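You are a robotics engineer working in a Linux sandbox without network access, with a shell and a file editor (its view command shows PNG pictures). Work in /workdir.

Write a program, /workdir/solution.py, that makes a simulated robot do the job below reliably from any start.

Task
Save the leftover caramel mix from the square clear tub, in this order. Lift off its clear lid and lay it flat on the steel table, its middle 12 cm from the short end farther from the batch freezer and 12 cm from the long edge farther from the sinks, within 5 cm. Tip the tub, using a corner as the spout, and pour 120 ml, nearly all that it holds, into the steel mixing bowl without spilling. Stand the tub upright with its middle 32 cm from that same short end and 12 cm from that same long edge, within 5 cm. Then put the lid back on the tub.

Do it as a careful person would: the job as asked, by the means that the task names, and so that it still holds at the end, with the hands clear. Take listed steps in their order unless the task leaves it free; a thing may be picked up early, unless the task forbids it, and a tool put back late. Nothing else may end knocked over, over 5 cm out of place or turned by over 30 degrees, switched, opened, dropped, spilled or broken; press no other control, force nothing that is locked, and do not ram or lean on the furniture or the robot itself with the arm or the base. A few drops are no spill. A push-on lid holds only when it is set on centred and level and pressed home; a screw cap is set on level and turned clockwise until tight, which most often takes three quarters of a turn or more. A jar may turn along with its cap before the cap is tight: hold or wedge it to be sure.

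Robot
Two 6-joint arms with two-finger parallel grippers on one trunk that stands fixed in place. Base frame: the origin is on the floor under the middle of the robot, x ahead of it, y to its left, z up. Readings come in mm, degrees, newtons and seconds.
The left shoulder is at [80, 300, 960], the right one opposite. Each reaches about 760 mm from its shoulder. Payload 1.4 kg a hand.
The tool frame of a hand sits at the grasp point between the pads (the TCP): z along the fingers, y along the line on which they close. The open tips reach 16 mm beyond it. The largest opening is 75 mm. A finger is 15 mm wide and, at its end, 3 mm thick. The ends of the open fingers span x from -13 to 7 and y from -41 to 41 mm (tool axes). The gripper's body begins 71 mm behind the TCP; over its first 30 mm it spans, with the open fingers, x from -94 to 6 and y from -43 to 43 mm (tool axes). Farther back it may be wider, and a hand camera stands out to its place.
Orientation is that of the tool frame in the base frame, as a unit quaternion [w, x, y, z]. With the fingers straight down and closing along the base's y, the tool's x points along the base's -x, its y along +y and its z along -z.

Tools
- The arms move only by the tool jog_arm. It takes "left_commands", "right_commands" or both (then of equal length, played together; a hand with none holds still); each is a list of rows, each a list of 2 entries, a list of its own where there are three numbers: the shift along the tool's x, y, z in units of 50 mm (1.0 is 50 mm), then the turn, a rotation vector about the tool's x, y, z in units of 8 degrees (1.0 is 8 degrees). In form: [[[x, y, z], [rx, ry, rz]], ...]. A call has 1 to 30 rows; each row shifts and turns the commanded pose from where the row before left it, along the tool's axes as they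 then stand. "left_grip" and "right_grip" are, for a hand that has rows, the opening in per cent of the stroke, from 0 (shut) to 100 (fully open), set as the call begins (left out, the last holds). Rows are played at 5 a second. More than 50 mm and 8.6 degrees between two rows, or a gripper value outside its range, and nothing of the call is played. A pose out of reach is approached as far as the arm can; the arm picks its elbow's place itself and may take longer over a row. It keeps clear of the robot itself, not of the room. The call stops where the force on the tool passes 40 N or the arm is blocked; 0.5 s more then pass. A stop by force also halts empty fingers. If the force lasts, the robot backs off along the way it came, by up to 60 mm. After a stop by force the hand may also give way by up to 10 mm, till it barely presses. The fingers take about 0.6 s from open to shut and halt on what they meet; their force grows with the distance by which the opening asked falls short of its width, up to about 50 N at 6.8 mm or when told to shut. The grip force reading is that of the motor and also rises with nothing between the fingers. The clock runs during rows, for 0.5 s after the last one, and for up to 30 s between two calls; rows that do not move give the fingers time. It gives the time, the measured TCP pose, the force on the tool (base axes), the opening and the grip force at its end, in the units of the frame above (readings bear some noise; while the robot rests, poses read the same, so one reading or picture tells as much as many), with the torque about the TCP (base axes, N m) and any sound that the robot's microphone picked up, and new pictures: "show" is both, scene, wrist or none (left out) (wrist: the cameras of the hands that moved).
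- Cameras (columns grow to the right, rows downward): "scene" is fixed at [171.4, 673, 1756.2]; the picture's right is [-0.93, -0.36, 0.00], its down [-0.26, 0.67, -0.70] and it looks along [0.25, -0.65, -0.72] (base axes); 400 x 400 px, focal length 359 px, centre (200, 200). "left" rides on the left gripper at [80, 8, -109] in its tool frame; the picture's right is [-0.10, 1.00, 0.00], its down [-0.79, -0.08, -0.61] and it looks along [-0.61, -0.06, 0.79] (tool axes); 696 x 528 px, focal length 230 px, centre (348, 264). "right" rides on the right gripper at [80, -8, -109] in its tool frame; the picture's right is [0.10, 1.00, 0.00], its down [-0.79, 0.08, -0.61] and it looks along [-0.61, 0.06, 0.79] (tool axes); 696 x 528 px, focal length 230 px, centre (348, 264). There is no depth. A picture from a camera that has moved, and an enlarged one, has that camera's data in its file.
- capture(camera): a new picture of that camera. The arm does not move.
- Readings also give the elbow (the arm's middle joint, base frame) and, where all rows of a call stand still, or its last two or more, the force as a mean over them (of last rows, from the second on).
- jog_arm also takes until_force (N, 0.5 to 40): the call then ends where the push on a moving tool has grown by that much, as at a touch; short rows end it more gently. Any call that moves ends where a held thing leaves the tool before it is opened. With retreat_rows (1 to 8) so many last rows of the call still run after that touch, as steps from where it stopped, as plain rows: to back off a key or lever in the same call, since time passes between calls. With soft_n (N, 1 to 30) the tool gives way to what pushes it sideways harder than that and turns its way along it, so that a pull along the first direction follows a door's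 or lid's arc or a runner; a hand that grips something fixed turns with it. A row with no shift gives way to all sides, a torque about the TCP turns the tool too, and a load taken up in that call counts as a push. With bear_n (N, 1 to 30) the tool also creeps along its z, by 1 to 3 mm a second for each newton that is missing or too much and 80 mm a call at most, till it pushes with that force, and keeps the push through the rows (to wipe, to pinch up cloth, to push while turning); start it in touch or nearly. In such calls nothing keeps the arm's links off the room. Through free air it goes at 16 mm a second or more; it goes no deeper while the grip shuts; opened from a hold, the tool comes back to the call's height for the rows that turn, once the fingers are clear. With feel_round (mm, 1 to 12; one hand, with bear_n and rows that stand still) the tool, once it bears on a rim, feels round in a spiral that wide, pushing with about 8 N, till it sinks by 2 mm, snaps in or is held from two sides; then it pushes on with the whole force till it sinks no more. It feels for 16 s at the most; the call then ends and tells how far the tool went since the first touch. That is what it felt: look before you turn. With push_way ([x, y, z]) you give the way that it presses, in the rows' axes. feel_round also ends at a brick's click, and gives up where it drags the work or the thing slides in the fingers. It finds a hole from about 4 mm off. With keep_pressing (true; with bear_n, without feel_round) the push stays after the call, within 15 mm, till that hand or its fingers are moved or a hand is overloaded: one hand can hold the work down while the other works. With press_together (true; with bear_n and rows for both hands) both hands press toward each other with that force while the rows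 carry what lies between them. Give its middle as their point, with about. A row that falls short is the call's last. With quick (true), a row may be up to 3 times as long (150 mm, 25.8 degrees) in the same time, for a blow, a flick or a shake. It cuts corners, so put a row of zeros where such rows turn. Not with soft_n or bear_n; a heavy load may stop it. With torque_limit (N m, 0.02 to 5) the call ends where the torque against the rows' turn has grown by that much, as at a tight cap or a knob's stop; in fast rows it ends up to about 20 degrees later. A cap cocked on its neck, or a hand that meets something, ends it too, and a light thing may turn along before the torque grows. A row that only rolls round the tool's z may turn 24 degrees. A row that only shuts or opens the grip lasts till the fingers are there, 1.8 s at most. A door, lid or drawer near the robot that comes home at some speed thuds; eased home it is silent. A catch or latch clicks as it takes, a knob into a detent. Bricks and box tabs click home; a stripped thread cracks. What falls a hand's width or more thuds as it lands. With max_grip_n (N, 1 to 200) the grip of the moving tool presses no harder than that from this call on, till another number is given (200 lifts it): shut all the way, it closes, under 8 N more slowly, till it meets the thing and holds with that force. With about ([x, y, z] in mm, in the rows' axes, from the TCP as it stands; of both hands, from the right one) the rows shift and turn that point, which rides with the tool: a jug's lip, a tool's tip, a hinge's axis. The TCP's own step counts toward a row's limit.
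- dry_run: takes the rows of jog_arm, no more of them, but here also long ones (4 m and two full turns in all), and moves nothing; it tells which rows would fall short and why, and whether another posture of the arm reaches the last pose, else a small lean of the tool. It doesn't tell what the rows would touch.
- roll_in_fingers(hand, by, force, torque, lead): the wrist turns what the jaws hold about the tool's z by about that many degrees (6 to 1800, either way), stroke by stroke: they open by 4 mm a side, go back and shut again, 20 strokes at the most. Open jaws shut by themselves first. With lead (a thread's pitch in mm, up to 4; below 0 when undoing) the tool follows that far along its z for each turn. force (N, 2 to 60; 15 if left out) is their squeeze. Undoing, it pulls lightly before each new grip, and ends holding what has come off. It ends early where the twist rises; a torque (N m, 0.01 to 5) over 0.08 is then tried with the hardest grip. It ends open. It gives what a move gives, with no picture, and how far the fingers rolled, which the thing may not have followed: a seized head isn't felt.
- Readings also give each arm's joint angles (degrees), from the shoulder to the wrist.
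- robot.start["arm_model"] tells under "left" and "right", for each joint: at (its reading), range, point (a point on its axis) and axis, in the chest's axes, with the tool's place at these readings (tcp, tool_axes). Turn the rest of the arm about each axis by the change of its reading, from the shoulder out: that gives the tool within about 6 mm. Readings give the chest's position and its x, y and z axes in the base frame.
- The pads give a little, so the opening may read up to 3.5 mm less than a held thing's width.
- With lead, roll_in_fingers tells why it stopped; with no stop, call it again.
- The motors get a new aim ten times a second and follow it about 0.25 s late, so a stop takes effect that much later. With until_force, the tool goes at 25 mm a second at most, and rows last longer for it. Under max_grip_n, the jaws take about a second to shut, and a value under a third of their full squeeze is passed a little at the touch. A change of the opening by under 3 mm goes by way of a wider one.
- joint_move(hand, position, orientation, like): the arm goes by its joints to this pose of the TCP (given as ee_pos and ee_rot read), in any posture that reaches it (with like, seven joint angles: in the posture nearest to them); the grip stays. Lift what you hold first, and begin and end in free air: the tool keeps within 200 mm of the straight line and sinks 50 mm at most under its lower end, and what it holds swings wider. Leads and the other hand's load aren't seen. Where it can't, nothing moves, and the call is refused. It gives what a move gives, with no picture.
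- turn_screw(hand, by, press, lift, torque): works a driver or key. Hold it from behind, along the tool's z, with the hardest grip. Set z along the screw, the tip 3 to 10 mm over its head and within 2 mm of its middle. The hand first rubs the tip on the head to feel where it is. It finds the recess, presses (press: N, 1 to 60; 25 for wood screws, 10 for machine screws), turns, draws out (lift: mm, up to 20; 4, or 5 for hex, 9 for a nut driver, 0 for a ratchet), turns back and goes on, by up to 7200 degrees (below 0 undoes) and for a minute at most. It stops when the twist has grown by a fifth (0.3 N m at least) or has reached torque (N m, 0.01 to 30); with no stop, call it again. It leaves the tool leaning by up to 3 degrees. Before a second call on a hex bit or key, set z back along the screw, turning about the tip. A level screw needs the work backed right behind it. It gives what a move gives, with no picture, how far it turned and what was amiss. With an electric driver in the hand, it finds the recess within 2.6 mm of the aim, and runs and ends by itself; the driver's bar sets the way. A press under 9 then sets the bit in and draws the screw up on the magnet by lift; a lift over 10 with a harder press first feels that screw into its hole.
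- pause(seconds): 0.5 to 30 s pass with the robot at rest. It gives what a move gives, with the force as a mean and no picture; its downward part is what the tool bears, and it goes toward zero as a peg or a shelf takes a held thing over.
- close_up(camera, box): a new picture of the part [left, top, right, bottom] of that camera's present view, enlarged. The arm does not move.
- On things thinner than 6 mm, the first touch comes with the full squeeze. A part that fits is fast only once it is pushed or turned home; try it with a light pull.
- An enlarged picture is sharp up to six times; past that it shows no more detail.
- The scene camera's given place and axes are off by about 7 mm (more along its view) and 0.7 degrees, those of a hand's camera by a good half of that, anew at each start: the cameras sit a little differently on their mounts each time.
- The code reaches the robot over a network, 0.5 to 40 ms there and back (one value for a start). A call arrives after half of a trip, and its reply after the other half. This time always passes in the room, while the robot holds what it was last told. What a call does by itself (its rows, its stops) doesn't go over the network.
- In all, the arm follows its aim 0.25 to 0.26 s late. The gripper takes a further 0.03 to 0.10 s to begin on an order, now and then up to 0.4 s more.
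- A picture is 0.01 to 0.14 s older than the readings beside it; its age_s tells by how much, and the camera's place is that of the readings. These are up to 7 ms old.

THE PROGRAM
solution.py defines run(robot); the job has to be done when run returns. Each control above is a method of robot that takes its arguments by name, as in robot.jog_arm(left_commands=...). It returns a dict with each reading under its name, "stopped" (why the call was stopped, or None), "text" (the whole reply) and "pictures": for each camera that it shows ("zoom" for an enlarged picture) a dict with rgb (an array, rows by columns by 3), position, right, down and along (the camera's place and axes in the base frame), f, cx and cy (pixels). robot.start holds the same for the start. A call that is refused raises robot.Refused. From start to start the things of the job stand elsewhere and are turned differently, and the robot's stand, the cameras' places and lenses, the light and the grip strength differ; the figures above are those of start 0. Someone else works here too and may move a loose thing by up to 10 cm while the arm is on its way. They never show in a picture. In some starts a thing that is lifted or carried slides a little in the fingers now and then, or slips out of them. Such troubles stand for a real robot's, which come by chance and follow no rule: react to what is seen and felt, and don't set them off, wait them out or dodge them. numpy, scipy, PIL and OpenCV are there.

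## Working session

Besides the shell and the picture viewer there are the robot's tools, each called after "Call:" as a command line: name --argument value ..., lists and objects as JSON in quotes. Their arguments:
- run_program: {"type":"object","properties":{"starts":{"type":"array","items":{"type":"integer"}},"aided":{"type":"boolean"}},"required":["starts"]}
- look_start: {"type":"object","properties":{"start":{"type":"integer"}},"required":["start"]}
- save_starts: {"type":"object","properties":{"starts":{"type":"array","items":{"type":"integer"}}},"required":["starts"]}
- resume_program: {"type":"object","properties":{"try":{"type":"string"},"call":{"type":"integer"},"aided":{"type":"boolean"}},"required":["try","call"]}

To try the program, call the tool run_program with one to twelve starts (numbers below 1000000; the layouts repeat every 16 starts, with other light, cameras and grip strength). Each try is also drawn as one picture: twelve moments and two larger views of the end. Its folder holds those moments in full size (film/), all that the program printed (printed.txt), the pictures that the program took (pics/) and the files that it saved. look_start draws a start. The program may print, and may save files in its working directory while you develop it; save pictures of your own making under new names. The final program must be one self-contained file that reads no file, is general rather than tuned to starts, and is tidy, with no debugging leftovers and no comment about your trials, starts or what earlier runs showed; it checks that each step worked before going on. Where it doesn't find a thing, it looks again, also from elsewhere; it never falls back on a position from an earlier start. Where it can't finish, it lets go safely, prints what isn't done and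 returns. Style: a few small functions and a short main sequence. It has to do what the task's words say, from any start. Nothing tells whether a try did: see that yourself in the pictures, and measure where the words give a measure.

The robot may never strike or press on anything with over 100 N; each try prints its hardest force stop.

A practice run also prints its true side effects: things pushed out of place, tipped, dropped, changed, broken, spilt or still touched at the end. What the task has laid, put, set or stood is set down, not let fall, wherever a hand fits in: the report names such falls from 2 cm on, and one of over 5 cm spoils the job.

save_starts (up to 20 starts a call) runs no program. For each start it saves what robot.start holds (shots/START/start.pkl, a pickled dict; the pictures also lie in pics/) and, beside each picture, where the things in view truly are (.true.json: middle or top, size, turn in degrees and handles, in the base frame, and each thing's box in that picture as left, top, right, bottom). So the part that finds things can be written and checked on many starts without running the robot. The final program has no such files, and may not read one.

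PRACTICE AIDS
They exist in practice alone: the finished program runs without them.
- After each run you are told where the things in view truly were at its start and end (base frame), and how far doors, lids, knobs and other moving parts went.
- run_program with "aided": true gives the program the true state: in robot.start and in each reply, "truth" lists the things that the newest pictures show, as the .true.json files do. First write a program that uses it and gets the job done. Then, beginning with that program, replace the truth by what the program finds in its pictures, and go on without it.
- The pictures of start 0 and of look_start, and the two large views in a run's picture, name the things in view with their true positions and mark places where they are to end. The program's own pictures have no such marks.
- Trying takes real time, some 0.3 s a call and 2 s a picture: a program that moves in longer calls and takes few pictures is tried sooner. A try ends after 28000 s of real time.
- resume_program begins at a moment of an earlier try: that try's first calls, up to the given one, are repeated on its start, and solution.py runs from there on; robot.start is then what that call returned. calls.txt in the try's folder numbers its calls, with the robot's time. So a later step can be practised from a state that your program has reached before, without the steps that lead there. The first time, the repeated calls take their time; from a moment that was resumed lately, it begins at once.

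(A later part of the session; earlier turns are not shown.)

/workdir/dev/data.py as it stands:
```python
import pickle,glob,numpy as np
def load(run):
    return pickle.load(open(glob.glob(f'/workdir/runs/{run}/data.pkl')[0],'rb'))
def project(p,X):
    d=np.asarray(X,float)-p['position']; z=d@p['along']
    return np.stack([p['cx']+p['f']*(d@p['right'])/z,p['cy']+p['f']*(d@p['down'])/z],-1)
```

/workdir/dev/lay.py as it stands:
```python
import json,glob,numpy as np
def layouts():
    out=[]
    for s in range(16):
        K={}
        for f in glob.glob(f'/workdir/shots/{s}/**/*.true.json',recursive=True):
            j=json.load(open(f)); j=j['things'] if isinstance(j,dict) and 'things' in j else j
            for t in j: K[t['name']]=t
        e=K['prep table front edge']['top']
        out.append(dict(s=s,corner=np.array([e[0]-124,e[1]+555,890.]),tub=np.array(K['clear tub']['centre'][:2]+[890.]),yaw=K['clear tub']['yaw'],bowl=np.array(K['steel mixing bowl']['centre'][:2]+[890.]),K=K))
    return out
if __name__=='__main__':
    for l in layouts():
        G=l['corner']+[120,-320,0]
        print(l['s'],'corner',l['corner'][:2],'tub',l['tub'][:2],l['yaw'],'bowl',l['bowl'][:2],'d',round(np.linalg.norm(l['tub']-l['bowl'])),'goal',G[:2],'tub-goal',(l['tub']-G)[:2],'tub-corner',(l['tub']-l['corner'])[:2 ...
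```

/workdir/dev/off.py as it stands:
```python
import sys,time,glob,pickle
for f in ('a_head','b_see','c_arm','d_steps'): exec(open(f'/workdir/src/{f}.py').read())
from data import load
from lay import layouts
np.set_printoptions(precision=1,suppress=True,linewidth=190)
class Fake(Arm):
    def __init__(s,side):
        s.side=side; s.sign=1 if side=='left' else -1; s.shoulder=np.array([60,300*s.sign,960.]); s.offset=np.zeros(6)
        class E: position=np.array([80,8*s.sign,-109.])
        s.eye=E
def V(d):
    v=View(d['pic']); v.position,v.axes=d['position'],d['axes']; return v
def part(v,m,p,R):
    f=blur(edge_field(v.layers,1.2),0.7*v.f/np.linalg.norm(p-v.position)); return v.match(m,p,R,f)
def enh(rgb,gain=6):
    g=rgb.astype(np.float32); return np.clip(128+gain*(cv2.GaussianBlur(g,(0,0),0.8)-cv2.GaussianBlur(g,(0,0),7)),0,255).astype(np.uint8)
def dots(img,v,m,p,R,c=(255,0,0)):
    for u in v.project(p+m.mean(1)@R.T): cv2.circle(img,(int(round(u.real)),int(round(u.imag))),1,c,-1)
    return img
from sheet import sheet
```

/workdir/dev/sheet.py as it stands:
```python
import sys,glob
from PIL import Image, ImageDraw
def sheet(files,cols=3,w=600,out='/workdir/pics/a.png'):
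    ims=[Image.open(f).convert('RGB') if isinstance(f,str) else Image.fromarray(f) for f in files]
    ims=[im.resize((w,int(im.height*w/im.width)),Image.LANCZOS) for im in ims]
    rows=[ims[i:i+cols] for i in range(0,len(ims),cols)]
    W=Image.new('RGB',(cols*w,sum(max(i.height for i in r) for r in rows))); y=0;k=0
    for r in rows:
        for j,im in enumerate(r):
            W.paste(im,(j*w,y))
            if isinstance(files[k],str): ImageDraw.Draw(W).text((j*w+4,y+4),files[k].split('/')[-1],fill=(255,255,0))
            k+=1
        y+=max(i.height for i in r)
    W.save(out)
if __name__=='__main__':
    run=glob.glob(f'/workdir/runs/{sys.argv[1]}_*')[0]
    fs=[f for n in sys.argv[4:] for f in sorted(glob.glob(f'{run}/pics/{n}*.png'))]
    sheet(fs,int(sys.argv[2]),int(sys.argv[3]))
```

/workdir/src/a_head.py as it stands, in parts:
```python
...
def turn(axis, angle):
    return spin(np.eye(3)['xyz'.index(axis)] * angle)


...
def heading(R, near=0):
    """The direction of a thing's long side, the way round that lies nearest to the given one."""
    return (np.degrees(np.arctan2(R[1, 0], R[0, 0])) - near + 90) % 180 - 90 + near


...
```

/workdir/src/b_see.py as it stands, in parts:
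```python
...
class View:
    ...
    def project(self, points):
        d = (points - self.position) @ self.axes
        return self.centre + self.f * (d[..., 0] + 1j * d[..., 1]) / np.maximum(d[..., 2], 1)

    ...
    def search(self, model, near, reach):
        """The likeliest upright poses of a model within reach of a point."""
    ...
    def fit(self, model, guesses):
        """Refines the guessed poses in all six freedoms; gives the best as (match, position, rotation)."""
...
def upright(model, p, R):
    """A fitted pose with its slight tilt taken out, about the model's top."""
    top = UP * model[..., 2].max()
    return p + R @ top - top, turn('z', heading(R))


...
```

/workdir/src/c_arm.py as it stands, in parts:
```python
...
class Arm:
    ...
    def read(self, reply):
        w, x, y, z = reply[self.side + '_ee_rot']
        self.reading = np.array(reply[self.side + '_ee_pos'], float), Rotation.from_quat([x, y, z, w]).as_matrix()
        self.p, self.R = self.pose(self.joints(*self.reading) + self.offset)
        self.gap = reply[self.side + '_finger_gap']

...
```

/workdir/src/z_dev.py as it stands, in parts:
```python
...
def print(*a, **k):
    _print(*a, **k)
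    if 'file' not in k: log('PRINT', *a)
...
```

```bash
cd /workdir/runs && grep "FIT\|PRINT\|REPLY" 019_start0/log.txt | grep -v "BOWL" | cut -c1-190 | sed 's/ | steel.*//'
```

```text
[ 17  21.5] FIT 1 first_sight CLOSED_TUB 0.59  [519.2  14.  896.9] h-9 tilt [-0.5 -0.3] err [5.2 2.  6.9] yaw 0.1 :: pan l [514, 12, 996] y-8 t0 | clear [514, 12, 940] y-9 t0
[ 19  25.7] FIT 2 spot CLOSED_TUB 0.71  [521.5  13.9 896.1] h-8 tilt [-0.3 -0.7] err [7.5 1.9 6.1] yaw 0.7 :: pan l [514, 12, 996] y-8 t0 | clear [514, 12, 940] y-9 t0
[ 21  27.9] FIT 3 spot LID 0.65 hd 0.48 [521.2  13.6 993.4] h-8 tilt [-0.4 -0.8] err [7.2 1.6 6.4] yaw -0.3 :: pan l [514, 12, 996] y-8 t0 | clear [514, 12, 940] y-9 t0
[ 23  30.1] FIT 4 confirm LID 0.53 hd 0.19 [517.1  12.5 993.4] h-8 tilt [-0.4 -1. ] err [3.1 0.5 6.4] yaw -0.2 :: pan l [514, 12, 996] y-8 t0 | clear [514, 12, 940] y-9 t0
[ 53  58.8] FIT 9 spot LID 0.73 hd 0.77 [516.9 304.2 893.4] h-0 tilt [-0.2  0.7] err [6.9 1.2 3.4] yaw -0.4 :: pan l [510, 303, 899] y0 t0 | clear [514, 12, 940] y-9 t0
[ 55  61.6] FIT 10 spot FULL_TUB 0.71  [521.8  12.9 895.4] h-8 tilt [-0.5 -0.5] err [7.8 0.9 5.4] yaw 0.7 :: pan l [510, 303, 899] y0 t0 | clear [514, 12, 940] y-9 t0
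[ 60  70.3] FIT 12 spot FULL_TUB 0.67  [523.   12.2 893.3] h-9 tilt [ 0.9 -0.2] err [9.  0.2 3.3] yaw 0.4 :: pan l [510, 303, 899] y0 t0 | clear [514, 12, 940] y-9 t0
[ 63  76.9] FIT 13 confirm FULL_TUB 0.43  [512.1  14.1 895. ] h-9 tilt [ 0.4 -0.4] err [-1.9  2.1  5. ] yaw 0.4 :: pan l [510, 303, 899] y0 t0 | clear [514, 12, 940] y-9 t0
[ 81  93.9] FIT 19 spot FULL_TUB 0.65  [527.5  29.2 895.7] h-24 tilt [-0.5 -0.2] err [7.5 0.2 5.7] yaw 0.2 :: pan l [510, 303, 899] y0 t0 | clear [520, 29, 940] y-24 t0
[ 86 102.3] FIT 21 spot FULL_TUB 0.71  [528.5  29.1 892.7] h-24 tilt [ 0.9 -0.4] err [8.5 0.1 2.7] yaw -0.1 :: pan l [510, 303, 899] y0 t0 | clear [520, 29, 940] y-24 t0
[ 88 105.9] FIT 22 confirm FULL_TUB 0.41  [524.4  37.5 891.5] h-24 tilt [ 1.5 -0.6] err [4.4 8.5 1.5] yaw 0.3 :: pan l [510, 303, 899] y0 t0 | clear [520, 29, 940] y-24 t0
[206 300.3] FIT 44 spot RIM 0.52  [500.7  72.7 893.7] h-28 tilt [-0.5 -1. ] err [ 8.7 -0.3  3.7] yaw -0.5 :: pan l [510, 303, 899] y0 t0 | clear [492, 73, 940] y-28 t0
[208 302.4] FIT 45 confirm RIM 0.53  [499.8  71.1 890.2] h-32 tilt [-1.1  1.5] err [ 7.8 -1.9  0.2] yaw -3.6 :: pan l [510, 303, 899] y0 t0 | clear [492, 73, 940] y-28 t0
[226 318.0] FIT 51 spot RIM 0.56  [511.3  95.1 894.1] h-13 tilt [-0.2 -1.2] err [8.3 0.1 4.1] yaw -0.1 :: pan l [510, 303, 899] y0 t0 | clear [503, 95, 940] y-13 t0
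[228 320.7] FIT 52 spot LID 0.71 hd 0.76 [516.7 305.6 893.2] h-0 tilt [-0.3  0.9] err [6.7 2.6 3.2] yaw -0.1 :: pan l [510, 303, 899] y0 t0 | clear [503, 95, 940] y-13 t0
[230 323.6] FIT 53 spot RIM 0.57  [511.2  94.6 894.4] h-13 tilt [-0.2 -1.1] err [ 8.2 -0.4  4.4] yaw 0.0 :: pan l [510, 303, 899] y0 t0 | clear [503, 95, 940] y-13 t0
[232 326.5] FIT 54 confirm LID 0.58 hd 0.57 [514.6 304.3 893.7] h0 tilt [ 0.1 -0.2] err [4.6 1.3 3.7] yaw 0.1 :: pan l [510, 303, 899] y0 t0 | clear [503, 95, 940] y-13 t0
[250 341.9] FIT 59 confirm RIM 0.32  [557.1   1.8 886.5] h18 tilt [ 1.7 -0.3] err [ 54.1 -93.2  -3.5] yaw 30.7 :: pan l [433, 113, 1086] y-13 t1 | clear [503, 95, 940] y-13 t0
[250 341.9] PRINT Trouble: a thing is no longer where it was seen
[266 363.3] FIT 60 spot LID 0.73 hd 0.77 [522.6 308.4 893. ] h1 tilt [-0.2  0.9] err [6.6 0.4 3. ] yaw -0.4 :: pan l [516, 308, 899] y1 t0 | clear [503, 95, 940] y-13 t0
[268 366.1] FIT 61 spot RIM 0.54  [511.9  95.1 893.9] h-13 tilt [-0.3 -1.3] err [8.9 0.1 3.9] yaw -0.0 :: pan l [516, 308, 899] y1 t0 | clear [503, 95, 940] y-13 t0
[270 369.0] FIT 62 confirm LID 0.57 hd 0.54 [520.5 309.6 893.9] h1 tilt [ 0.2 -0.3] err [4.5 1.6 3.9] yaw 0.3 :: pan l [516, 308, 899] y1 t0 | clear [503, 95, 940] y-13 t0
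[288 384.6] FIT 67 confirm RIM 0.29  [546.3  14.8 891.4] h18 tilt [0.4 0.6] err [ 43.3 -80.2   1.4] yaw 31.1 :: pan l [435, 114, 1086] y-13 t0 | clear [503, 95, 940] y-13 t0
[288 384.6] PRINT Trouble: a thing is no longer where it was seen
[304 405.9] FIT 68 spot LID 0.73 hd 0.78 [526.6 314.6 892.8] h1 tilt [-0.1  0.9] err [6.6 1.6 2.8] yaw 0.1 :: pan l [520, 313, 899] y1 t0 | clear [503, 95, 940] y-13 t0
[306 408.7] FIT 69 spot RIM 0.53  [510.5  94.5 895.2] h-13 tilt [-0.2 -1.1] err [ 7.5 -0.5  5.2] yaw 0.1 :: pan l [520, 313, 899] y1 t0 | clear [503, 95, 940] y-13 t0
[308 411.7] FIT 70 confirm LID 0.57 hd 0.52 [525.1 313.6 894.1] h2 tilt [ 0.3 -0.2] err [5.1 0.6 4.1] yaw 0.6 :: pan l [520, 313, 899] y1 t0 | clear [503, 95, 940] y-13 t0
[326 427.1] FIT 75 confirm RIM 0.30  [543.   35.  895.4] h-74 tilt [0.  0.2] err [ 40.  -60.    5.4] yaw -61.4 :: pan l [435, 114, 1091] y-13 t1 | clear [503, 95, 940] y-13 t0
[326 427.1] PRINT Trouble: a thing is no longer where it was seen
[342 448.9] FIT 76 spot LID 0.74 hd 0.77 [531.4 317.5 892.7] h2 tilt [-0.3  0.8] err [6.4 0.5 2.7] yaw -0.3 :: pan l [525, 317, 899] y2 t0 | clear [503, 95, 940] y-13 t0
[344 451.6] FIT 77 spot RIM 0.53  [512.   94.8 894.1] h-13 tilt [-0.3 -1.4] err [ 9.  -0.2  4.1] yaw 0.0 :: pan l [525, 317, 899] y2 t0 | clear [503, 95, 940] y-13 t0
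[346 454.6] FIT 78 confirm LID 0.56 hd 0.53 [529.5 318.5 893.8] h2 tilt [ 0.2 -0.2] err [4.5 1.5 3.8] yaw 0.4 :: pan l [525, 317, 899] y2 t0 | clear [503, 95, 940] y-13 t0
[359 463.5] PRINT Trouble: the left hand missed its hold
[367 475.2] FIT 83 spot LID 0.63 hd 0.72 [478.7 311.7 893.1] h-1 tilt [-0.1  0. ] err [6.7 1.7 3.1] yaw 0.3 :: pan l [472, 310, 899] y-1 t0 | clear [503, 95, 940] y-13 t0
[368 475.2] FIT 84 spot LID 0.70 hd 0.70 [478.8 311.4 892.8] h-1 tilt [0.2 0. ] err [6.8 1.4 2.8] yaw 0.1 :: pan l [472, 310, 899] y-1 t0 | clear [503, 95, 940] y-13 t0
[369 475.2] FIT 85 spot LID 0.64 hd 0.71 [478.6 311.6 893.3] h-1 tilt [ 0.1 -0.2] err [6.6 1.6 3.3] yaw 0.3 :: pan l [472, 310, 899] y-1 t0 | clear [503, 95, 940] y-13 t0
[371 480.2] FIT 86 spot RIM 0.54  [510.7  94.8 895.4] h-13 tilt [ 0.1 -1.1] err [ 7.7 -0.2  5.4] yaw 0.3 :: pan l [472, 310, 899] y-1 t0 | clear [503, 95, 940] y-13 t0
[373 483.3] FIT 87 confirm LID 0.52 hd 0.52 [477.2 312.  893.1] h-0 tilt [ 0.  -0.1] err [5.2 2.  3.1] yaw 0.6 :: pan l [472, 310, 899] y-1 t0 | clear [503, 95, 940] y-13 t0
[391 498.4] FIT 92 confirm RIM 0.30  [543.6  17.3 893.2] h17 tilt [0.4 0.6] err [ 40.6 -77.7   3.2] yaw 30.2 :: pan l [433, 114, 1086] y-13 t2 | clear [503, 95, 940] y-13 t0
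[391 498.4] PRINT Trouble: a thing is no longer where it was seen
[407 519.5] FIT 93 spot LID 0.73 hd 0.74 [487.2 316.4 892.5] h-1 tilt [-0.   0.6] err [7.2 2.4 2.5] yaw -0.6 :: pan l [480, 314, 899] y0 t0 | clear [503, 95, 940] y-13 t0
[409 522.4] FIT 94 spot RIM 0.55  [512.1  94.6 895.8] h-13 tilt [-0.3 -1.3] err [ 9.1 -0.4  5.8] yaw 0.2 :: pan l [480, 314, 899] y0 t0 | clear [503, 95, 940] y-13 t0
[411 525.3] FIT 95 confirm LID 0.54 hd 0.55 [485.3 316.3 893.3] h-0 tilt [ 0.1 -0.2] err [5.3 2.3 3.3] yaw -0.2 :: pan l [480, 314, 899] y0 t0 | clear [503, 95, 940] y-13 t0
[429 540.7] FIT 100 confirm RIM 0.29  [509.8  96.5 895. ] h-12 tilt [-0.6 -0.6] err [6.8 1.5 5. ] yaw 1.1 :: pan l [437, 114, 1087] y-13 t2 | clear [503, 95, 940] y-13 t0
[449 561.2] FIT 104 spot LID 0.55 hd 0.31 [510.2  99.  993. ] h-11 tilt [-0.7 -1.2] err [5.2 0.  6. ] yaw 0.4 :: pan l [505, 99, 996] y-11 t0 | clear [504, 100, 940] y-11 t0
[451 566.2] PRINT Done.
```

```bash
cd /workdir/runs && for s in 8 4; do grep "FIT\|PRINT\|REPLY" 019_start$s/log.txt | grep -v "BOWL" | cut -c1-190 | sed 's/ | steel.*//' | head -14; grep -A14 "stand_tub" 019_start$s/log.txt | head -16 | cut -c1-170; done
```

```text
[ 17  21.5] FIT 1 first_sight CLOSED_TUB 0.41  [631.7   0.1 890.1] h-88 tilt [-1.1 -0.1] err [17.7 -3.9  0.1] yaw 1.1 :: pan l [614, 4, 996] y91 t0 | clear [614, 4, 940] y91 t0
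[ 19  26.3] FIT 2 spot CLOSED_TUB 0.62  [631.    3.4 893.1] h-89 tilt [-0.9 -0.9] err [17.  -0.6  3.1] yaw 0.1 :: pan l [614, 4, 996] y91 t0 | clear [614, 4, 940] y91 t0
[ 21  28.6] FIT 3 spot LID 0.56 hd 0.23 [629.9   4.  989.9] h-89 tilt [-0.9 -0.9] err [15.9  0.   2.9] yaw -0.3 :: pan l [614, 4, 996] y91 t0 | clear [614, 4, 940] y91 t0
[ 23  30.8] FIT 4 confirm LID 0.50 hd 0.32 [628.2   5.1 988. ] h-89 tilt [-0.6 -0.7] err [14.2  1.1  1. ] yaw 0.3 :: pan l [614, 4, 996] y91 t0 | clear [614, 4, 940] y91 t0
[ 49  56.2] FIT 9 spot LID 0.75 hd 0.75 [628.  291.1 890.5] h1 tilt [-0.1 -0.5] err [17.  -2.9  0.5] yaw -0.4 :: pan l [611, 294, 899] y-179 t0 | clear [619, -3, 940] y132 t0
[ 51  59.1] FIT 10 spot FULL_TUB 0.66  [635.4  -6.  893. ] h-48 tilt [-0.7 -0.3] err [16.4 -3.   3. ] yaw 0.4 :: pan l [611, 294, 899] y-179 t0 | clear [619, -3, 940] y132 t0
[ 56  69.5] FIT 12 spot FULL_TUB 0.67  [623.1  -0.8 891.3] h-48 tilt [ 0.6 -0.5] err [4.1 2.2 1.3] yaw 0.0 :: pan l [611, 294, 899] y-179 t0 | clear [619, -3, 940] y132 t0
[ 58  73.8] FIT 13 confirm FULL_TUB 0.47  [621.   -9.9 894.7] h-47 tilt [ 0.3 -1. ] err [ 2.  -6.9  4.7] yaw 1.0 :: pan l [611, 294, 899] y-179 t0 | clear [619, -3, 940] y132 t0
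[176 271.3] FIT 35 spot RIM 0.50  [643.2  97.8 891.9] h-30 tilt [-0.6 -0.6] err [16.2 -4.2  1.9] yaw 0.1 :: pan l [611, 294, 899] y-179 t0 | clear [627, 102, 940] y150 t0
[176 271.3] PRINT Trouble: the tub is out of reach
[180 279.3] FIT 36 spot RIM 0.58  [643.9  98.9 891.5] h-30 tilt [-0.5 -0.6] err [16.9 -3.1  1.5] yaw 0.3 :: pan l [611, 294, 899] y-179 t0 | clear [627, 102, 940] y150 t0
[180 279.3] PRINT Trouble: the tub is out of reach
[184 287.5] FIT 37 spot RIM 0.57  [643.3  97.8 892. ] h-30 tilt [-0.5 -0.7] err [16.3 -4.2  2. ] yaw 0.0 :: pan l [611, 294, 899] y-179 t0 | clear [627, 102, 940] y150 t0
[184 287.5] PRINT Trouble: the tub is out of reach
[165 254.8]    r empty_tub stand_tub [ 527.2   38.4 1131.5] err [-2.2  4.4  6.9] rot [ 1.3 -0.2  1.4] gap 15.7 room 5
[166 256.7]    r stand_tub hover [ 587.2   38.4 1021.5] err [-2.4 -2.1  0.8] rot [-0.6 -0.1 -0.7] gap 15.7 room 26
[167 257.9]    r stand_tub hover [ 587.2   38.4 1001.5] err [-0.3  0.4 -0.3] rot [-0.3  0.   0.1] gap 15.7 room 31
[168 258.8]    r stand_tub hover [587.2  38.4 986.5] err [2.4 1.8 6. ] rot [ 0.7 -1.  -0. ] gap 15.7 room 34
[169 259.6]    r stand_tub touch_down [587.2  38.4 979.5] err [ 5.4  4.6 12.3] rot [ 2.3 -2.4 -0.1] gap 15.7 room 36
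[170 261.1]    r stand_tub let_go [587.2  38.4 979.5] err [ 6.6  4.7 12.5] rot [ 2.8 -2.6 -0.3] gap 41.7 room 36
[171 261.1]      true pan l [611, 294, 899] y-179 t0 | clear [626, 101, 940] y150 t0 | steel [595, -320, 952] y-87 t0 tcp [593.9  43.1 992. ]
[172 263.1]    r stand_tub let_go [ 584.4   16.3 1040.3] err [4.5 3.4 4.4] rot [ 1.7 -1.5 -0.8] gap 41.6 room 37
[173 263.8]    r stand_tub let_go [ 584.4   16.3 1070. ] err [0.  0.4 3.9] rot [ 0.9 -0.9 -0.5] gap 41.6 room 29
[174 268.3]    r attempt empty_tub [ 235.7 -336.1 1099.5] err [-2.4  3.8  3.5] rot [-0.  -1.   0.2] gap 41.6 room 18
[175 271.3]    l find_tub find [ 475.9  137.3 1148.2] err [-4.   5.6 -4.5] rot [0.1 1.3 0. ] gap 42.1 room 23
[176 271.3] FIT 35 spot RIM 0.50  [643.2  97.8 891.9] h-30 tilt [-0.6 -0.6] err [16.2 -4.2  1.9] yaw 0.1 :: pan l [611, 294, 899] y-179 t0 | clear [627, 102, 940] y150 t0
[176 271.3] PRINT Trouble: the tub is out of reach
[177 274.8]    l withdraw withdraw [ 253.1  333.6 1110.1] err [5.  0.1 6.5] rot [ 0.4 -1.2 -0. ] gap 42.1 room 18
[178 276.1]    r withdraw withdraw [ 235.7 -336.1 1099.5] err [-1.9 -0.9 -0.4] rot [-0.   0.  -0.1] gap 41.6 room 18
[179 279.3]    l find_tub find [ 505.2  138.4 1148.2] err [-3.1  4.8 -0.4] rot [ 0.2  0.9 -0. ] gap 42.1 room 16
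[ 17  21.6] FIT 1 first_sight CLOSED_TUB 0.52  [604.9 -54.9 897. ] h-11 tilt [-0.9 -0.1] err [15.9  1.1  7. ] yaw -1.4 :: pan l [589, -56, 996] y-10 t0 | clear [589, -56, 940] y-10 t0 | stee
[ 19  26.0] FIT 2 spot CLOSED_TUB 0.63  [607.4 -55.4 896.9] h-10 tilt [-0.9 -0.1] err [18.4  0.6  6.9] yaw 0.1 :: pan l [589, -56, 996] y-10 t0 | clear [589, -56, 940] y-10 t0
[ 21  28.3] FIT 3 spot LID 0.58 hd 0.58 [607.2 -56.4 992.9] h-9 tilt [-0.7 -1.4] err [18.2 -0.4  5.9] yaw 0.9 :: pan l [589, -56, 996] y-10 t0 | clear [589, -56, 940] y-10 t0
[ 23  30.4] FIT 4 confirm LID 0.51 hd 0.33 [602.3 -60.3 993. ] h-9 tilt [0.3 0.7] err [13.3 -4.3  6. ] yaw 0.5 :: pan l [589, -56, 996] y-10 t0 | clear [589, -56, 940] y-10 t0
[ 50  56.4] FIT 9 spot LID 0.72 hd 0.77 [613.  292.4 890. ] h-1 tilt [-0.4  0.4] err [16.  -1.6 -0. ] yaw -0.5 :: pan l [597, 294, 899] y0 t0 | clear [589, -56, 940] y-21 t0
[ 52  60.0] FIT 10 spot FULL_TUB 0.62  [606.9 -61.  893.8] h-20 tilt [-0.2 -0.5] err [17.9 -5.   3.8] yaw 0.6 :: pan l [597, 294, 899] y0 t0 | clear [589, -56, 940] y-21 t0
[ 57  70.2] FIT 12 spot FULL_TUB 0.76  [579.8 -63.9 894.3] h-21 tilt [ 0.5 -0.8] err [-9.2 -7.9  4.3] yaw -0.1 :: pan l [597, 294, 899] y0 t0 | clear [589, -56, 940] y-21 t0
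[ 59  73.6] FIT 13 confirm FULL_TUB 0.46  [580.  -64.6 894.2] h-20 tilt [ 0.  -0.5] err [-9.  -8.6  4.2] yaw 1.0 :: pan l [597, 294, 899] y0 t0 | clear [589, -56, 940] y-21 t0
[177 268.6] FIT 35 spot RIM 0.50  [649.9  89.7 894.2] h-36 tilt [-0.5 -0.7] err [15.9 -1.3  4.2] yaw 0.4 :: pan l [597, 294, 899] y0 t0 | clear [634, 91, 940] y-36 t0
[177 268.6] PRINT Trouble: the tub is out of reach
[181 276.8] FIT 36 spot RIM 0.59  [651.  89. 894.] h-36 tilt [-0.4 -0.8] err [17. -2.  4.] yaw 0.2 :: pan l [597, 294, 899] y0 t0 | clear [634, 91, 940] y-36 t0
[181 276.8] PRINT Trouble: the tub is out of reach
[185 285.5] FIT 37 spot RIM 0.57  [651.5  89.3 893.6] h-36 tilt [-0.4 -0.8] err [17.5 -1.7  3.6] yaw 0.4 :: pan l [597, 294, 899] y0 t0 | clear [634, 91, 940] y-36 t0
[185 285.5] PRINT Trouble: the tub is out of reach
[166 252.0]    r empty_tub stand_tub [ 509.    27.9 1126.8] err [-3.9  5.2  4.1] rot [ 1.3 -0.1  1.8] gap 15.4 room 5
[167 253.9]    r stand_tub hover [ 569.    27.9 1016.8] err [-0.4 -2.8  5.5] rot [-0.3 -0.1 -0.9] gap 15.4 room 28
[168 255.1]    r stand_tub hover [569.   27.9 996.8] err [3.2 1.8 1.3] rot [ 0.4 -0.7 -0.1] gap 15.3 room 33
[169 256.0]    r stand_tub hover [569.   27.9 981.8] err [ 7.8  5.4 14.5] rot [ 1.9 -2.5 -0.2] gap 15.3 room 36
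[170 256.7]    r stand_tub touch_down [569.   27.9 974.8] err [ 7.4  5.2 19.8] rot [ 2.7 -2.9 -0.4] gap 15.4 room 38
[171 258.3]    r stand_tub let_go [569.   27.9 974.8] err [ 5.7  3.3 12.2] rot [ 2.3 -2.4 -0.5] gap 42.3 room 38
[172 258.3]      true pan l [597, 294, 899] y0 t0 | clear [634, 91, 940] y-36 t0 | steel [586, -355, 952] y5 t0 tcp [574.7  31.2 987. ]
[173 260.2]    r stand_tub let_go [ 565.8    6.5 1038.6] err [-0.   0.8 -5.9] rot [-0.   0.5 -0.4] gap 42.3 room 36
[174 261.1]    r stand_tub let_go [ 565.8    6.5 1070. ] err [-0.2 -0.5  6.6] rot [ 0.8 -0.9 -0.1] gap 42.3 room 27
[175 265.7]    r attempt empty_tub [ 225.5 -339.5 1094.4] err [0.1 1.1 7. ] rot [ 0.  -0.4 -0.2] gap 42.3 room 18
[176 268.6]    l find_tub find [ 473.3  134.5 1153.1] err [-7.2  0.8 -5.9] rot [0.6 1.4 0. ] gap 42.3 room 21
[177 268.6] FIT 35 spot RIM 0.50  [649.9  89.7 894.2] h-36 tilt [-0.5 -0.7] err [15.9 -1.3  4.2] yaw 0.4 :: pan l [597, 294, 899] y0 t0 | clear [634, 91, 940] y-36 t0 | s
[177 268.6] PRINT Trouble: the tub is out of reach
[178 272.2]    l withdraw withdraw [ 255.   330.5 1111.1] err [7.7 0.6 7.7] rot [ 0.3 -2.   0.1] gap 42.3 room 18
[179 273.5]    r withdraw withdraw [ 225.5 -339.5 1094.4] err [-3.2 -0.8 -1.7] rot [0.1 1.  0.2] gap 42.3 room 18
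[180 276.8]    l find_tub find [ 512.9  130.6 1153.1] err [-5.7  3.9  0.3] rot [ 0.2  1.  -0.1] gap 42.3 room 6
```

```bash
cd /workdir/dev && cat > t14.py <<'E'
exec(open('off.py').read())
ims=[]
for r in ('019_start0','019_start8','019_start12','019_start4'):
    print(r)
    for d in load(r):
        if d['who']!='pool': continue
        pp,pR,half=d['pinch']; hp,hR=d['hand']; T=hR@pR.T; c=hp-T@pp+T@[0,0,50]; t=d['truth']['clear tub']
        print('   in hand',T.T@(np.array(t['centre'])-c),'tilt',t['tilt'],round(np.degrees(np.arccos(T[2,2])),1),'yaw',t['yaw'],round(heading(T,t['yaw']),1),{k:v for k,v in t.items() if k not in('name','centre','size','yaw','tilt','box')} if not ims else '')
        if r in('019_start0','019_start4'): ims.append(d['pic']['rgb'][0:300,250:500])
sheet(ims,8,190)
E
python3 t14.py; grep "touch_down\|hover\|grasp\|true" ../runs/019_start0/log.txt | head -24 | cut -c1-150
```

```text
019_start0
   in hand [-5.3 -7.9  0.4] tilt 46 44.4 yaw -11.0 -11.0 {'foot_top_z': [1020.0, 1261.0]}
   in hand [-5.1 -8.1  2.4] tilt 47 45.5 yaw -10.0 -9.6 
   in hand [-4.1 -9.1  2.1] tilt 47 45.4 yaw -10.0 -9.9 
   in hand [-4.7 -8.7  1.8] tilt 47 45.4 yaw -10.0 -9.9 
   in hand [-4.3 -8.4  2.2] tilt 47 45.3 yaw -10.0 -10.0 
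   in hand [-4.5 -8.1  2.4] tilt 47 45.3 yaw -10.0 -10.0 
   in hand [-4.6 -8.6  1.8] tilt 46 45.1 yaw -10.0 -9.9 
   in hand [-4.2 -8.2  2.1] tilt 47 45.4 yaw -11.0 -10.2 
019_start8
   in hand [-4.7  6.3 -5.7] tilt 46 44.7 yaw 164.0 164.3 
   in hand [-3.5  4.9 -4.1] tilt 46 45.3 yaw 164.0 164.9 
   in hand [-3.6  5.3 -4. ] tilt 46 45.2 yaw 164.0 165.1 
   in hand [ 0.6  5.6 -4.9] tilt 44 45.1 yaw 162.0 165.3 
   in hand [ 1.2  5.7 -4.8] tilt 44 45.5 yaw 161.0 165.5 
   in hand [ 7.8  6.1 -6.3] tilt 40 45.2 yaw 156.0 165.2 
   in hand [ 7.3  6.  -7.4] tilt 40 45.2 yaw 156.0 165.1 
   in hand [13.   7.1 -8.5] tilt 37 45.4 yaw 151.0 165.4 
019_start12
   in hand [ 4.8  3.1 -0.1] tilt 44 44.5 yaw -132.0 -200.9 
   in hand [6.4 1.5 2. ] tilt 44 44.9 yaw -131.0 -199.8 
   in hand [6.1 2.5 1.7] tilt 44 45.2 yaw -132.0 -199.9 
   in hand [6.  1.9 2.4] tilt 44 45.3 yaw -132.0 -200.1 
   in hand [6.4 3.2 2.2] tilt 44 45.5 yaw -132.0 -199.8 
   in hand [6.6 2.6 1.6] tilt 44 45.7 yaw -132.0 -199.6 
   in hand [6.3 1.7 2.2] tilt 44 45.2 yaw -132.0 -199.9 
   in hand [6.6 2.3 1.9] tilt 44 45.3 yaw -132.0 -199.4 
019_start4
   in hand [  8.3  16.  -13.4] tilt 46 44.7 yaw -27.0 -25.8 
   in hand [  9.2  14.4 -12.3] tilt 46 45.2 yaw -26.0 -24.8 
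   in hand [ 18.7  14.9 -13.5] tilt 41 45.5 yaw -33.0 -24.7 
   in hand [ 25.7  15.2 -13.8] tilt 38 45.1 yaw -38.0 -25.0 
   in hand [ 26.7  14.6 -14.7] tilt 38 45.6 yaw -38.0 -24.9 
   in hand [ 26.4  14.4 -13.7] tilt 37 45.4 yaw -38.0 -24.5 
   in hand [ 33.   13.9 -14.4] tilt 34 45.5 yaw -43.0 -24.8 
   in hand [ 33.3  15.3 -13.8] tilt 34 45.7 yaw -43.0 -24.8 
[ 24  32.3]    l take_lid hover [ 517.1   12.5 1059.4] err [-0.6 -0.7 -0.7] rot [ 0.2 -0.4  0.4] gap 70.2 room 15
[ 26  33.4]    l take_lid hover [ 517.1   12.5 1039.4] err [ 3.7 -2.9 -5.9] rot [0.2 0.5 0.1] gap 70.2 room 24
[ 28  34.4]    l take_lid hover [ 517.1   12.5 1024.4] err [ 0.8 -0.8 -2.5] rot [ 0.1  0.  -0.1] gap 70.2 room 29
[ 30  35.2]    l take_lid touch_down [ 517.1   12.5 1017.4] err [ 0.1 -0.7  1.2] rot [ 0.1  0.  -0.1] gap 70.2 room 31
[ 31  36.0]    l take_lid touch_down [ 517.1   12.5 1012.4] err [ 0.2  0.2 -0.7] rot [ 0.2  0.1 -0.2] gap 70.2 room 33
[ 32  36.7]    l take_lid touch_down [ 517.1   12.5 1007.4] err [ 1.8 -1.5  3.3] rot [-0.3 -0.6 -0.2] gap 70.2 room 34
[ 33  37.5]    l take_lid touch_down [ 517.1   12.5 1002.4] err [ 2.3 -1.9  7.6] rot [-0.8 -1.2 -0.1] gap 70.2 room 36
[ 34  39.3]    l take_lid grasp [ 517.1   12.5 1002.4] err [ 2.3 -1.8  7.8] rot [-0.7 -1.2 -0.1] gap 17.0 room 36
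[ 36  39.3]      true pan l [515, 13, 996] y-8 t0 | clear [514, 12, 940] y-8 t0 | steel [530, -240, 952] y-90 t0 tcp [ 519.3   10.7 1010.2]
[ 40  46.0]    l put_lid hover [508.  299.9 962.1] err [0.3 1.1 9.5] rot [ 0.1 -1.2 -0. ] gap 17.0 room 68
[ 41  47.1]    l put_lid hover [508.  299.9 942.1] err [ 1.7 -1.1  1. ] rot [ 0.2 -0.2 -0.4] gap 17.0 room 64
[ 42  48.1]    l put_lid hover [508.  299.9 927.1] err [ 0.1 -0.  -0.1] rot [-0.   0.1 -0.2] gap 17.0 room 62
[ 43  48.8]    l put_lid touch_down [508.  299.9 920.1] err [-0.5 -0.2  0.4] rot [-0.1  0.1 -0.4] gap 17.0 room 61
[ 44  49.6]    l put_lid touch_down [508.  299.9 915.1] err [-0.2 -0.3  0.2] rot [-0.1  0.1 -0.4] gap 17.0 room 60
[ 45  50.3]    l put_lid touch_down [508.  299.9 910.1] err [ 1.1 -0.5  2.2] rot [-0.1 -0.2 -0.4] gap 17.0 room 60
[ 46  51.0]    l put_lid touch_down [508.  299.9 905.1] err [ 3.5 -0.7  5.7] rot [-0.1 -1.1 -0.4] gap 17.0 room 59
[ 47  51.8]    l put_lid touch_down [508.  299.9 900.1] err [ 5.8 -0.9 11.5] rot [-0.1 -1.8 -0.4] gap 17.0 room 58
[ 49  53.7]      true pan l [510, 303, 899] y0 t0 | clear [514, 12, 940] y-9 t0 | steel [530, -240, 952] y-90 t0 tcp [514.  299.5 912.1]
[ 72  84.7]    l take_tub grasp [529.1  73.  967.6] err [ 1.2 -1.1 -0.1] rot [-0.2 -0.6 -0.1] gap 15.6 room 69
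[ 74  84.7]      true pan l [510, 303, 899] y0 t0 | clear [515, 14, 940] y-8 t0 | steel [530, -240, 952] y-90 t0 tcp [530.3  71.9 967.5]
[ 77  88.9]      true pan l [510, 303, 899] y0 t0 | clear [520, 29, 940] y-24 t0 | steel [530, -240, 952] y-90 t0 tcp [551.9  80.7 967.6]
[ 97 113.2]    r take_tub grasp [507.3 -21.4 964.1] err [0.4 0.2 0.5] rot [-0.1 -0.3  0.1] gap 15.1 room 47
[ 99 113.2]      true pan l [510, 303, 899] y0 t0 | clear [520, 28, 941] y-24 t1 | steel [530, -240, 952] y-90 t0 tcp [507.7 -21.2 964.6]
[196 286.1]    r stand_tub hover [ 495.2   40.  1014.1] err [ 2.9  3.6 -9.1] rot [-1.2  0.9 -0.2] gap 15.0 room 46
```

View /workdir/pics/a.png

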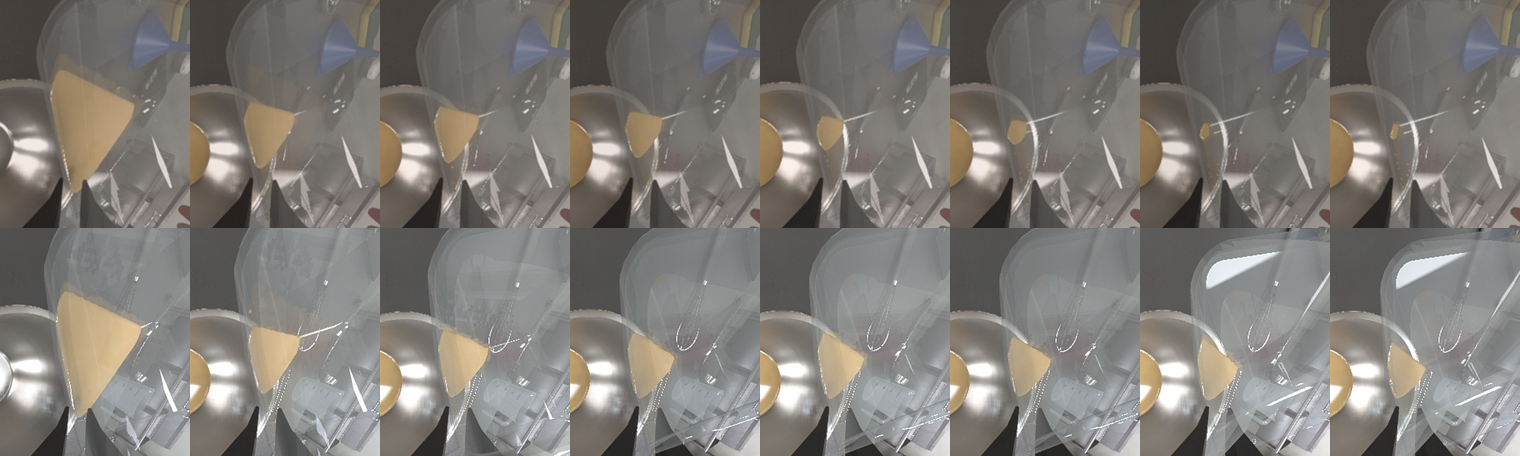

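```bash
cd /workdir/dev && cat > t15.py <<'E'
exec(open('off.py').read())
# interior of the tub on a grid
g=np.mgrid[-74:74:1.,-67:67:1.,0:100:1.].reshape(3,-1).T+0.5
def inside(g,a0,a1,r,z0):
    a=a0+(a1-a0)*g[:,2]/100; d=np.maximum(np.abs(g[:,:2])-np.c_[a-r,a-7-r],0); return (np.hypot(*d.T)<r)&(g[:,2]>z0)
G=g[inside(g,65,73.5,20,3)]
print('level of 130 ml',np.sort(G[:,2])[130000])
def cap(t):
    T=turn('y',t)@turn('z',45); z=(G@T.T)[:,2]; lip=z[G[:,2]>99].min(); return (z<lip).sum()/1000
print({t:round(cap(t),1) for t in (55,60,65,70,72,74,76,78,80,81,82,84,86,88)})
for r in ('019_start0','019_start8','019_start12','019_start4'):
    out=[];k=0
    for d in load(r):
        if d['who']!='pool': continue
        pp,pR,half=d['pinch']; hp,hR=d['hand']; T=hR@pR.T; o=hp-T@pp; v=V(d)
        corner=o+T@np.r_[(half-30)*[1,-1],15]; u=v.project(corner); dist=np.linalg.norm(corner-v.position)
        rgb=cv2.GaussianBlur(v.rgb,(0,0),1).astype(float); warm=(rgb[...,0]-rgb[...,2])/(rgb.sum(2)+30)
        n,lab,st,cen=cv2.connectedComponentsWithStats(np.uint8(warm>0.13))
        c=[(round(abs(cen[i]@[1,1j]-u)*dist/v.f),int(st[i,4]*(dist/v.f)**2)) for i in range(1,n) if st[i,4]>8 and abs(cen[i]@[1,1j]-u)*dist/v.f<90]
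        tt=69+3*k+d['truth']['clear tub']['tilt']-45; k+=1
        print(r[-7:],'tilt',tt,'cap',round(cap(tt)),'dist',round(dist),c,'warm',round(float(warm[int(u.imag),int(u.real)]),2),round(float(np.median(warm)),2))
E
python3 t15.py
```

```text
level of 130 ml 11.5
{55: np.float64(145.3), 60: np.float64(97.0), 65: np.float64(61.7), 70: np.float64(35.6), 72: np.float64(27.3), 74: np.float64(20.1), 76: np.float64(13.8), 78: np.float64(8.6), 80: np.float64(4.1), 81: np.float64(2.5), 82: np.float64(1.0), 84: np.float64(0.0), 86: np.float64(0.0), 88: np.float64(0.0)}
_start0 tilt 70 cap 36 dist 193 [(26, 4386)] warm 0.13 0.02
_start0 tilt 74 cap 20 dist 194 [(19, 2017)] warm 0.13 0.02
_start0 tilt 77 cap 11 dist 193 [(17, 1516)] warm 0.13 0.02
_start0 tilt 80 cap 4 dist 193 [(15, 1070)] warm 0.13 0.02
_start0 tilt 83 cap 0 dist 194 [(13, 577)] warm 0.13 0.02
_start0 tilt 86 cap 0 dist 193 [(11, 277)] warm 0.13 0.02
_start0 tilt 88 cap 0 dist 194 [(11, 47)] warm 0.07 0.02
_start0 tilt 92 cap 0 dist 193 [(10, 23)] warm 0.05 0.02
_start8 tilt 70 cap 36 dist 190 [(30, 1620), (64, 6), (62, 7), (50, 1053)] warm 0.1 0.02
_start8 tilt 73 cap 24 dist 190 [(15, 1089), (54, 10), (46, 42)] warm 0.11 0.02
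_start8 tilt 76 cap 14 dist 190 [(13, 942), (34, 10), (43, 34)] warm 0.1 0.02
_start8 tilt 77 cap 11 dist 190 [(15, 876), (39, 10)] warm 0.1 0.02
_start8 tilt 80 cap 4 dist 190 [(15, 722), (35, 6)] warm 0.09 0.02
_start8 tilt 79 cap 6 dist 190 [(18, 611)] warm 0.1 0.03
_start8 tilt 82 cap 1 dist 190 [(16, 419)] warm 0.09 0.03
_start8 tilt 82 cap 1 dist 190 [] warm 0.09 0.03
start12 tilt 68 cap 45 dist 186 [(75, 62), (65, 9), (56, 5), (59, 194), (54, 8), (33, 6)] warm 0.05 0.01
start12 tilt 71 cap 31 dist 187 [(51, 6)] warm 0.06 0.01
start12 tilt 74 cap 20 dist 187 [] warm 0.07 0.01
start12 tilt 77 cap 11 dist 187 [] warm 0.07 0.01
start12 tilt 80 cap 4 dist 186 [] warm 0.08 0.01
start12 tilt 83 cap 0 dist 187 [] warm 0.08 0.01
start12 tilt 86 cap 0 dist 187 [] warm 0.07 0.01
start12 tilt 89 cap 0 dist 186 [] warm 0.04 0.01
_start4 tilt 70 cap 36 dist 192 [] warm 0.03 0.0
_start4 tilt 73 cap 24 dist 193 [] warm 0.04 0.0
_start4 tilt 71 cap 31 dist 193 [] warm 0.08 0.0
_start4 tilt 71 cap 31 dist 193 [] warm 0.08 0.0
_start4 tilt 74 cap 20 dist 193 [] warm 0.08 0.0
_start4 tilt 76 cap 14 dist 193 [] warm 0.09 0.0
_start4 tilt 76 cap 14 dist 193 [] warm 0.09 0.0
_start4 tilt 79 cap 6 dist 193 [(90, 4255)] warm 0.09 0.0
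```

```bash
cd /workdir/dev && cat > t16.py <<'E'
exec(open('off.py').read())
ims=[]
for r in ('019_start0','019_start8','019_start12','019_start4'):
    n=0
    for k,d in enumerate(load(r)):
        if d['who']!='probe' or (r=='019_start0' and 60<k<100): continue
        v=V(d); m=globals()[d['name']]; _,p,R=d['result']
        s0,p0,R0=v.fit(m,[(p,R)]); s,p1,R1=v.fit(m,[(p,R),*v.search(m,p,110)]); p0=upright(m,p0,R0)[0]; p1=upright(m,p1,R1)[0]
        neg=max(v.fit(m,[(p+dd,R)])[0] for dd in (R@[35,0,0],R@[-35,0,0],R@[0,35,0],R@[0,-35,0]))
        print(r[-7:],k,d['name'],d['where'][-1],'h',round(d['tcp'][2]-p[2]),f'local {s0:.2f} d{np.linalg.norm(p0-p):.0f} | search {s:.2f} d{np.linalg.norm(p1-p):.0f} | neg {neg:.2f}',flush=True)
        if r=='019_start12': ims.append(dots(v.rgb.copy(),v,m,p,R))
print(len(ims)); sheet(ims[4:],4,380)
E
python3 t16.py | awk '{printf "%s%s", $0, (NR%2?"   ||   ":"\n")}'
```

```text
_start0 5 LID hover h 65 local 0.46 d1 | search 0.46 d1 | neg 0.45   ||   _start0 6 LID hover h 40 local 0.39 d2 | search 0.39 d2 | neg 0.26
_start0 7 LID hover h 28 local 0.36 d2 | search 0.44 d110 | neg 0.29   ||   _start0 8 LID grasp h 17 local 0.46 d3 | search 0.47 d3 | neg 0.30
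_start0 14 FULL_TUB take_tub h 152 local 0.27 d2 | search 0.28 d1 | neg 0.25   ||   _start0 15 FULL_TUB take_tub h 133 local 0.28 d1 | search 0.50 d111 | neg 0.29
_start0 16 FULL_TUB take_tub h 84 local 0.33 d2 | search 0.33 d2 | neg 0.29   ||   _start0 17 FULL_TUB take_tub h 71 local 0.41 d4 | search 0.41 d4 | neg 0.36
_start0 18 FULL_TUB grasp h 73 local 0.36 d3 | search 0.39 d14 | neg 0.35   ||   _start0 23 FULL_TUB take_tub h 143 local 0.33 d2 | search 0.37 d60 | neg 0.31
_start0 24 FULL_TUB take_tub h 135 local 0.28 d1 | search 0.79 d260 | neg 0.30   ||   _start0 25 FULL_TUB take_tub h 80 local 0.38 d2 | search 0.38 d2 | neg 0.29
_start0 26 FULL_TUB take_tub h 73 local 0.34 d3 | search 0.34 d1 | neg 0.21   ||   _start0 27 FULL_TUB grasp h 73 local 0.40 d1 | search 0.40 d1 | neg 0.27
_start0 46 RIM take_tub h 147 local 0.23 d3 | search 0.29 d34 | neg 0.30   ||   _start0 47 RIM take_tub h 127 local 0.26 d2 | search 0.57 d157 | neg 0.29
_start0 48 RIM take_tub h 80 local 0.20 d5 | search 0.30 d26 | neg 0.28   ||   _start0 49 RIM take_tub h 73 local 0.25 d4 | search 0.42 d87 | neg 0.30
_start0 50 RIM grasp h 74 local 0.33 d5 | search 0.41 d86 | neg 0.30   ||   _start0 55 LID hover h 60 local 0.41 d0 | search 0.41 d0 | neg 0.39
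_start0 56 LID hover h 52 local 0.44 d2 | search 0.44 d2 | neg 0.41   ||   _start0 57 LID hover h 33 local 0.45 d2 | search 0.45 d2 | neg 0.35
_start0 58 LID grasp h 17 local 0.50 d4 | search 0.50 d5 | neg 0.45   ||   _start0 101 RIM hover h 162 local 0.24 d1 | search 0.36 d124 | neg 0.22
_start0 102 RIM hover h 137 local 0.23 d1 | search 0.35 d84 | neg 0.21   ||   _start0 103 RIM hover h 128 local 0.29 d1 | search 0.41 d61 | neg 0.30
_start8 5 LID hover h 64 local 0.47 d4 | search 0.51 d31 | neg 0.48   ||   _start8 6 LID hover h 50 local 0.54 d3 | search 0.55 d28 | neg 0.54
_start8 7 LID hover h 27 local 0.51 d7 | search 0.51 d7 | neg 0.52   ||   _start8 8 LID grasp h 24 local 0.45 d10 | search 0.84 d358 | neg 0.48
_start8 14 FULL_TUB take_tub h 146 local 0.20 d3 | search 0.31 d125 | neg 0.23   ||   _start8 15 FULL_TUB take_tub h 142 local 0.23 d3 | search 0.38 d158 | neg 0.28
_start8 16 FULL_TUB take_tub h 82 local 0.27 d2 | search 0.31 d27 | neg 0.27   ||   _start8 17 FULL_TUB take_tub h 78 local 0.34 d1 | search 0.34 d1 | neg 0.24
_start8 18 FULL_TUB grasp h 77 local 0.35 d1 | search 0.37 d1 | neg 0.26   ||   start12 5 LID hover h 69 local 0.35 d3 | search 0.37 d8 | neg 0.29
start12 6 LID hover h 42 local 0.35 d5 | search 0.48 d123 | neg 0.33   ||   start12 7 LID hover h 24 local 0.44 d4 | search 0.44 d4 | neg 0.42
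start12 8 LID grasp h 17 local 0.39 d3 | search 0.48 d92 | neg 0.44   ||   start12 14 FULL_TUB take_tub h 151 local 0.33 d2 | search 0.33 d2 | neg 0.35
start12 15 FULL_TUB take_tub h 133 local 0.29 d1 | search 0.53 d102 | neg 0.31   ||   start12 16 FULL_TUB take_tub h 83 local 0.43 d2 | search 0.43 d2 | neg 0.32
start12 17 FULL_TUB take_tub h 71 local 0.44 d3 | search 0.44 d3 | neg 0.31   ||   start12 18 FULL_TUB grasp h 72 local 0.50 d3 | search 0.50 d3 | neg 0.43
start12 23 FULL_TUB take_tub h 159 local 0.33 d5 | search 0.35 d77 | neg 0.25   ||   start12 24 FULL_TUB take_tub h 131 local 0.36 d1 | search 0.38 d5 | neg 0.36
start12 25 FULL_TUB take_tub h 81 local 0.28 d7 | search 0.32 d6 | neg 0.23   ||   start12 26 FULL_TUB take_tub h 72 local 0.29 d8 | search 0.37 d7 | neg 0.34
start12 27 FULL_TUB grasp h 72 local 0.38 d5 | search 0.41 d6 | neg 0.39   ||   start12 48 LID hover h 59 local 0.45 d3 | search 0.45 d3 | neg 0.40
start12 49 LID hover h 50 local 0.47 d4 | search 0.47 d4 | neg 0.40   ||   start12 50 LID hover h 32 local 0.48 d3 | search 0.92 d449 | neg 0.39
start12 51 LID grasp h 17 local 0.51 d3 | search 0.55 d133 | neg 0.46   ||   start12 58 LID hover h 60 local 0.45 d3 | search 0.45 d3 | neg 0.36
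start12 59 LID hover h 52 local 0.44 d4 | search 0.44 d4 | neg 0.32   ||   start12 60 LID hover h 31 local 0.43 d4 | search 0.43 d4 | neg 0.34
start12 61 LID grasp h 17 local 0.54 d3 | search 0.54 d3 | neg 0.48   ||   start12 63 RIM hover h 164 local 0.25 d2 | search 0.32 d98 | neg 0.20
start12 64 RIM hover h 140 local 0.29 d2 | search 0.36 d50 | neg 0.32   ||   start12 65 RIM hover h 124 local 0.29 d4 | search 0.36 d13 | neg 0.33
_start4 5 LID hover h 66 local 0.36 d4 | search 0.45 d111 | neg 0.31   ||   _start4 6 LID hover h 51 local 0.37 d1 | search 0.42 d92 | neg 0.33
_start4 7 LID hover h 29 local 0.49 d4 | search 0.52 d101 | neg 0.55   ||   _start4 8 LID grasp h 21 local 0.49 d6 | search 0.58 d138 | neg 0.52
_start4 14 FULL_TUB take_tub h 153 local 0.30 d4 | search 0.33 d93 | neg 0.31   ||   _start4 15 FULL_TUB take_tub h 135 local 0.31 d3 | search 0.33 d65 | neg 0.33
_start4 16 FULL_TUB take_tub h 81 local 0.39 d1 | search 0.39 d1 | neg 0.26   ||   _start4 17 FULL_TUB take_tub h 76 local 0.34 d2 | search 0.34 d2 | neg 0.25
_start4 18 FULL_TUB grasp h 76 local 0.38 d3 | search 0.44 d138 | neg 0.38   ||   25
```

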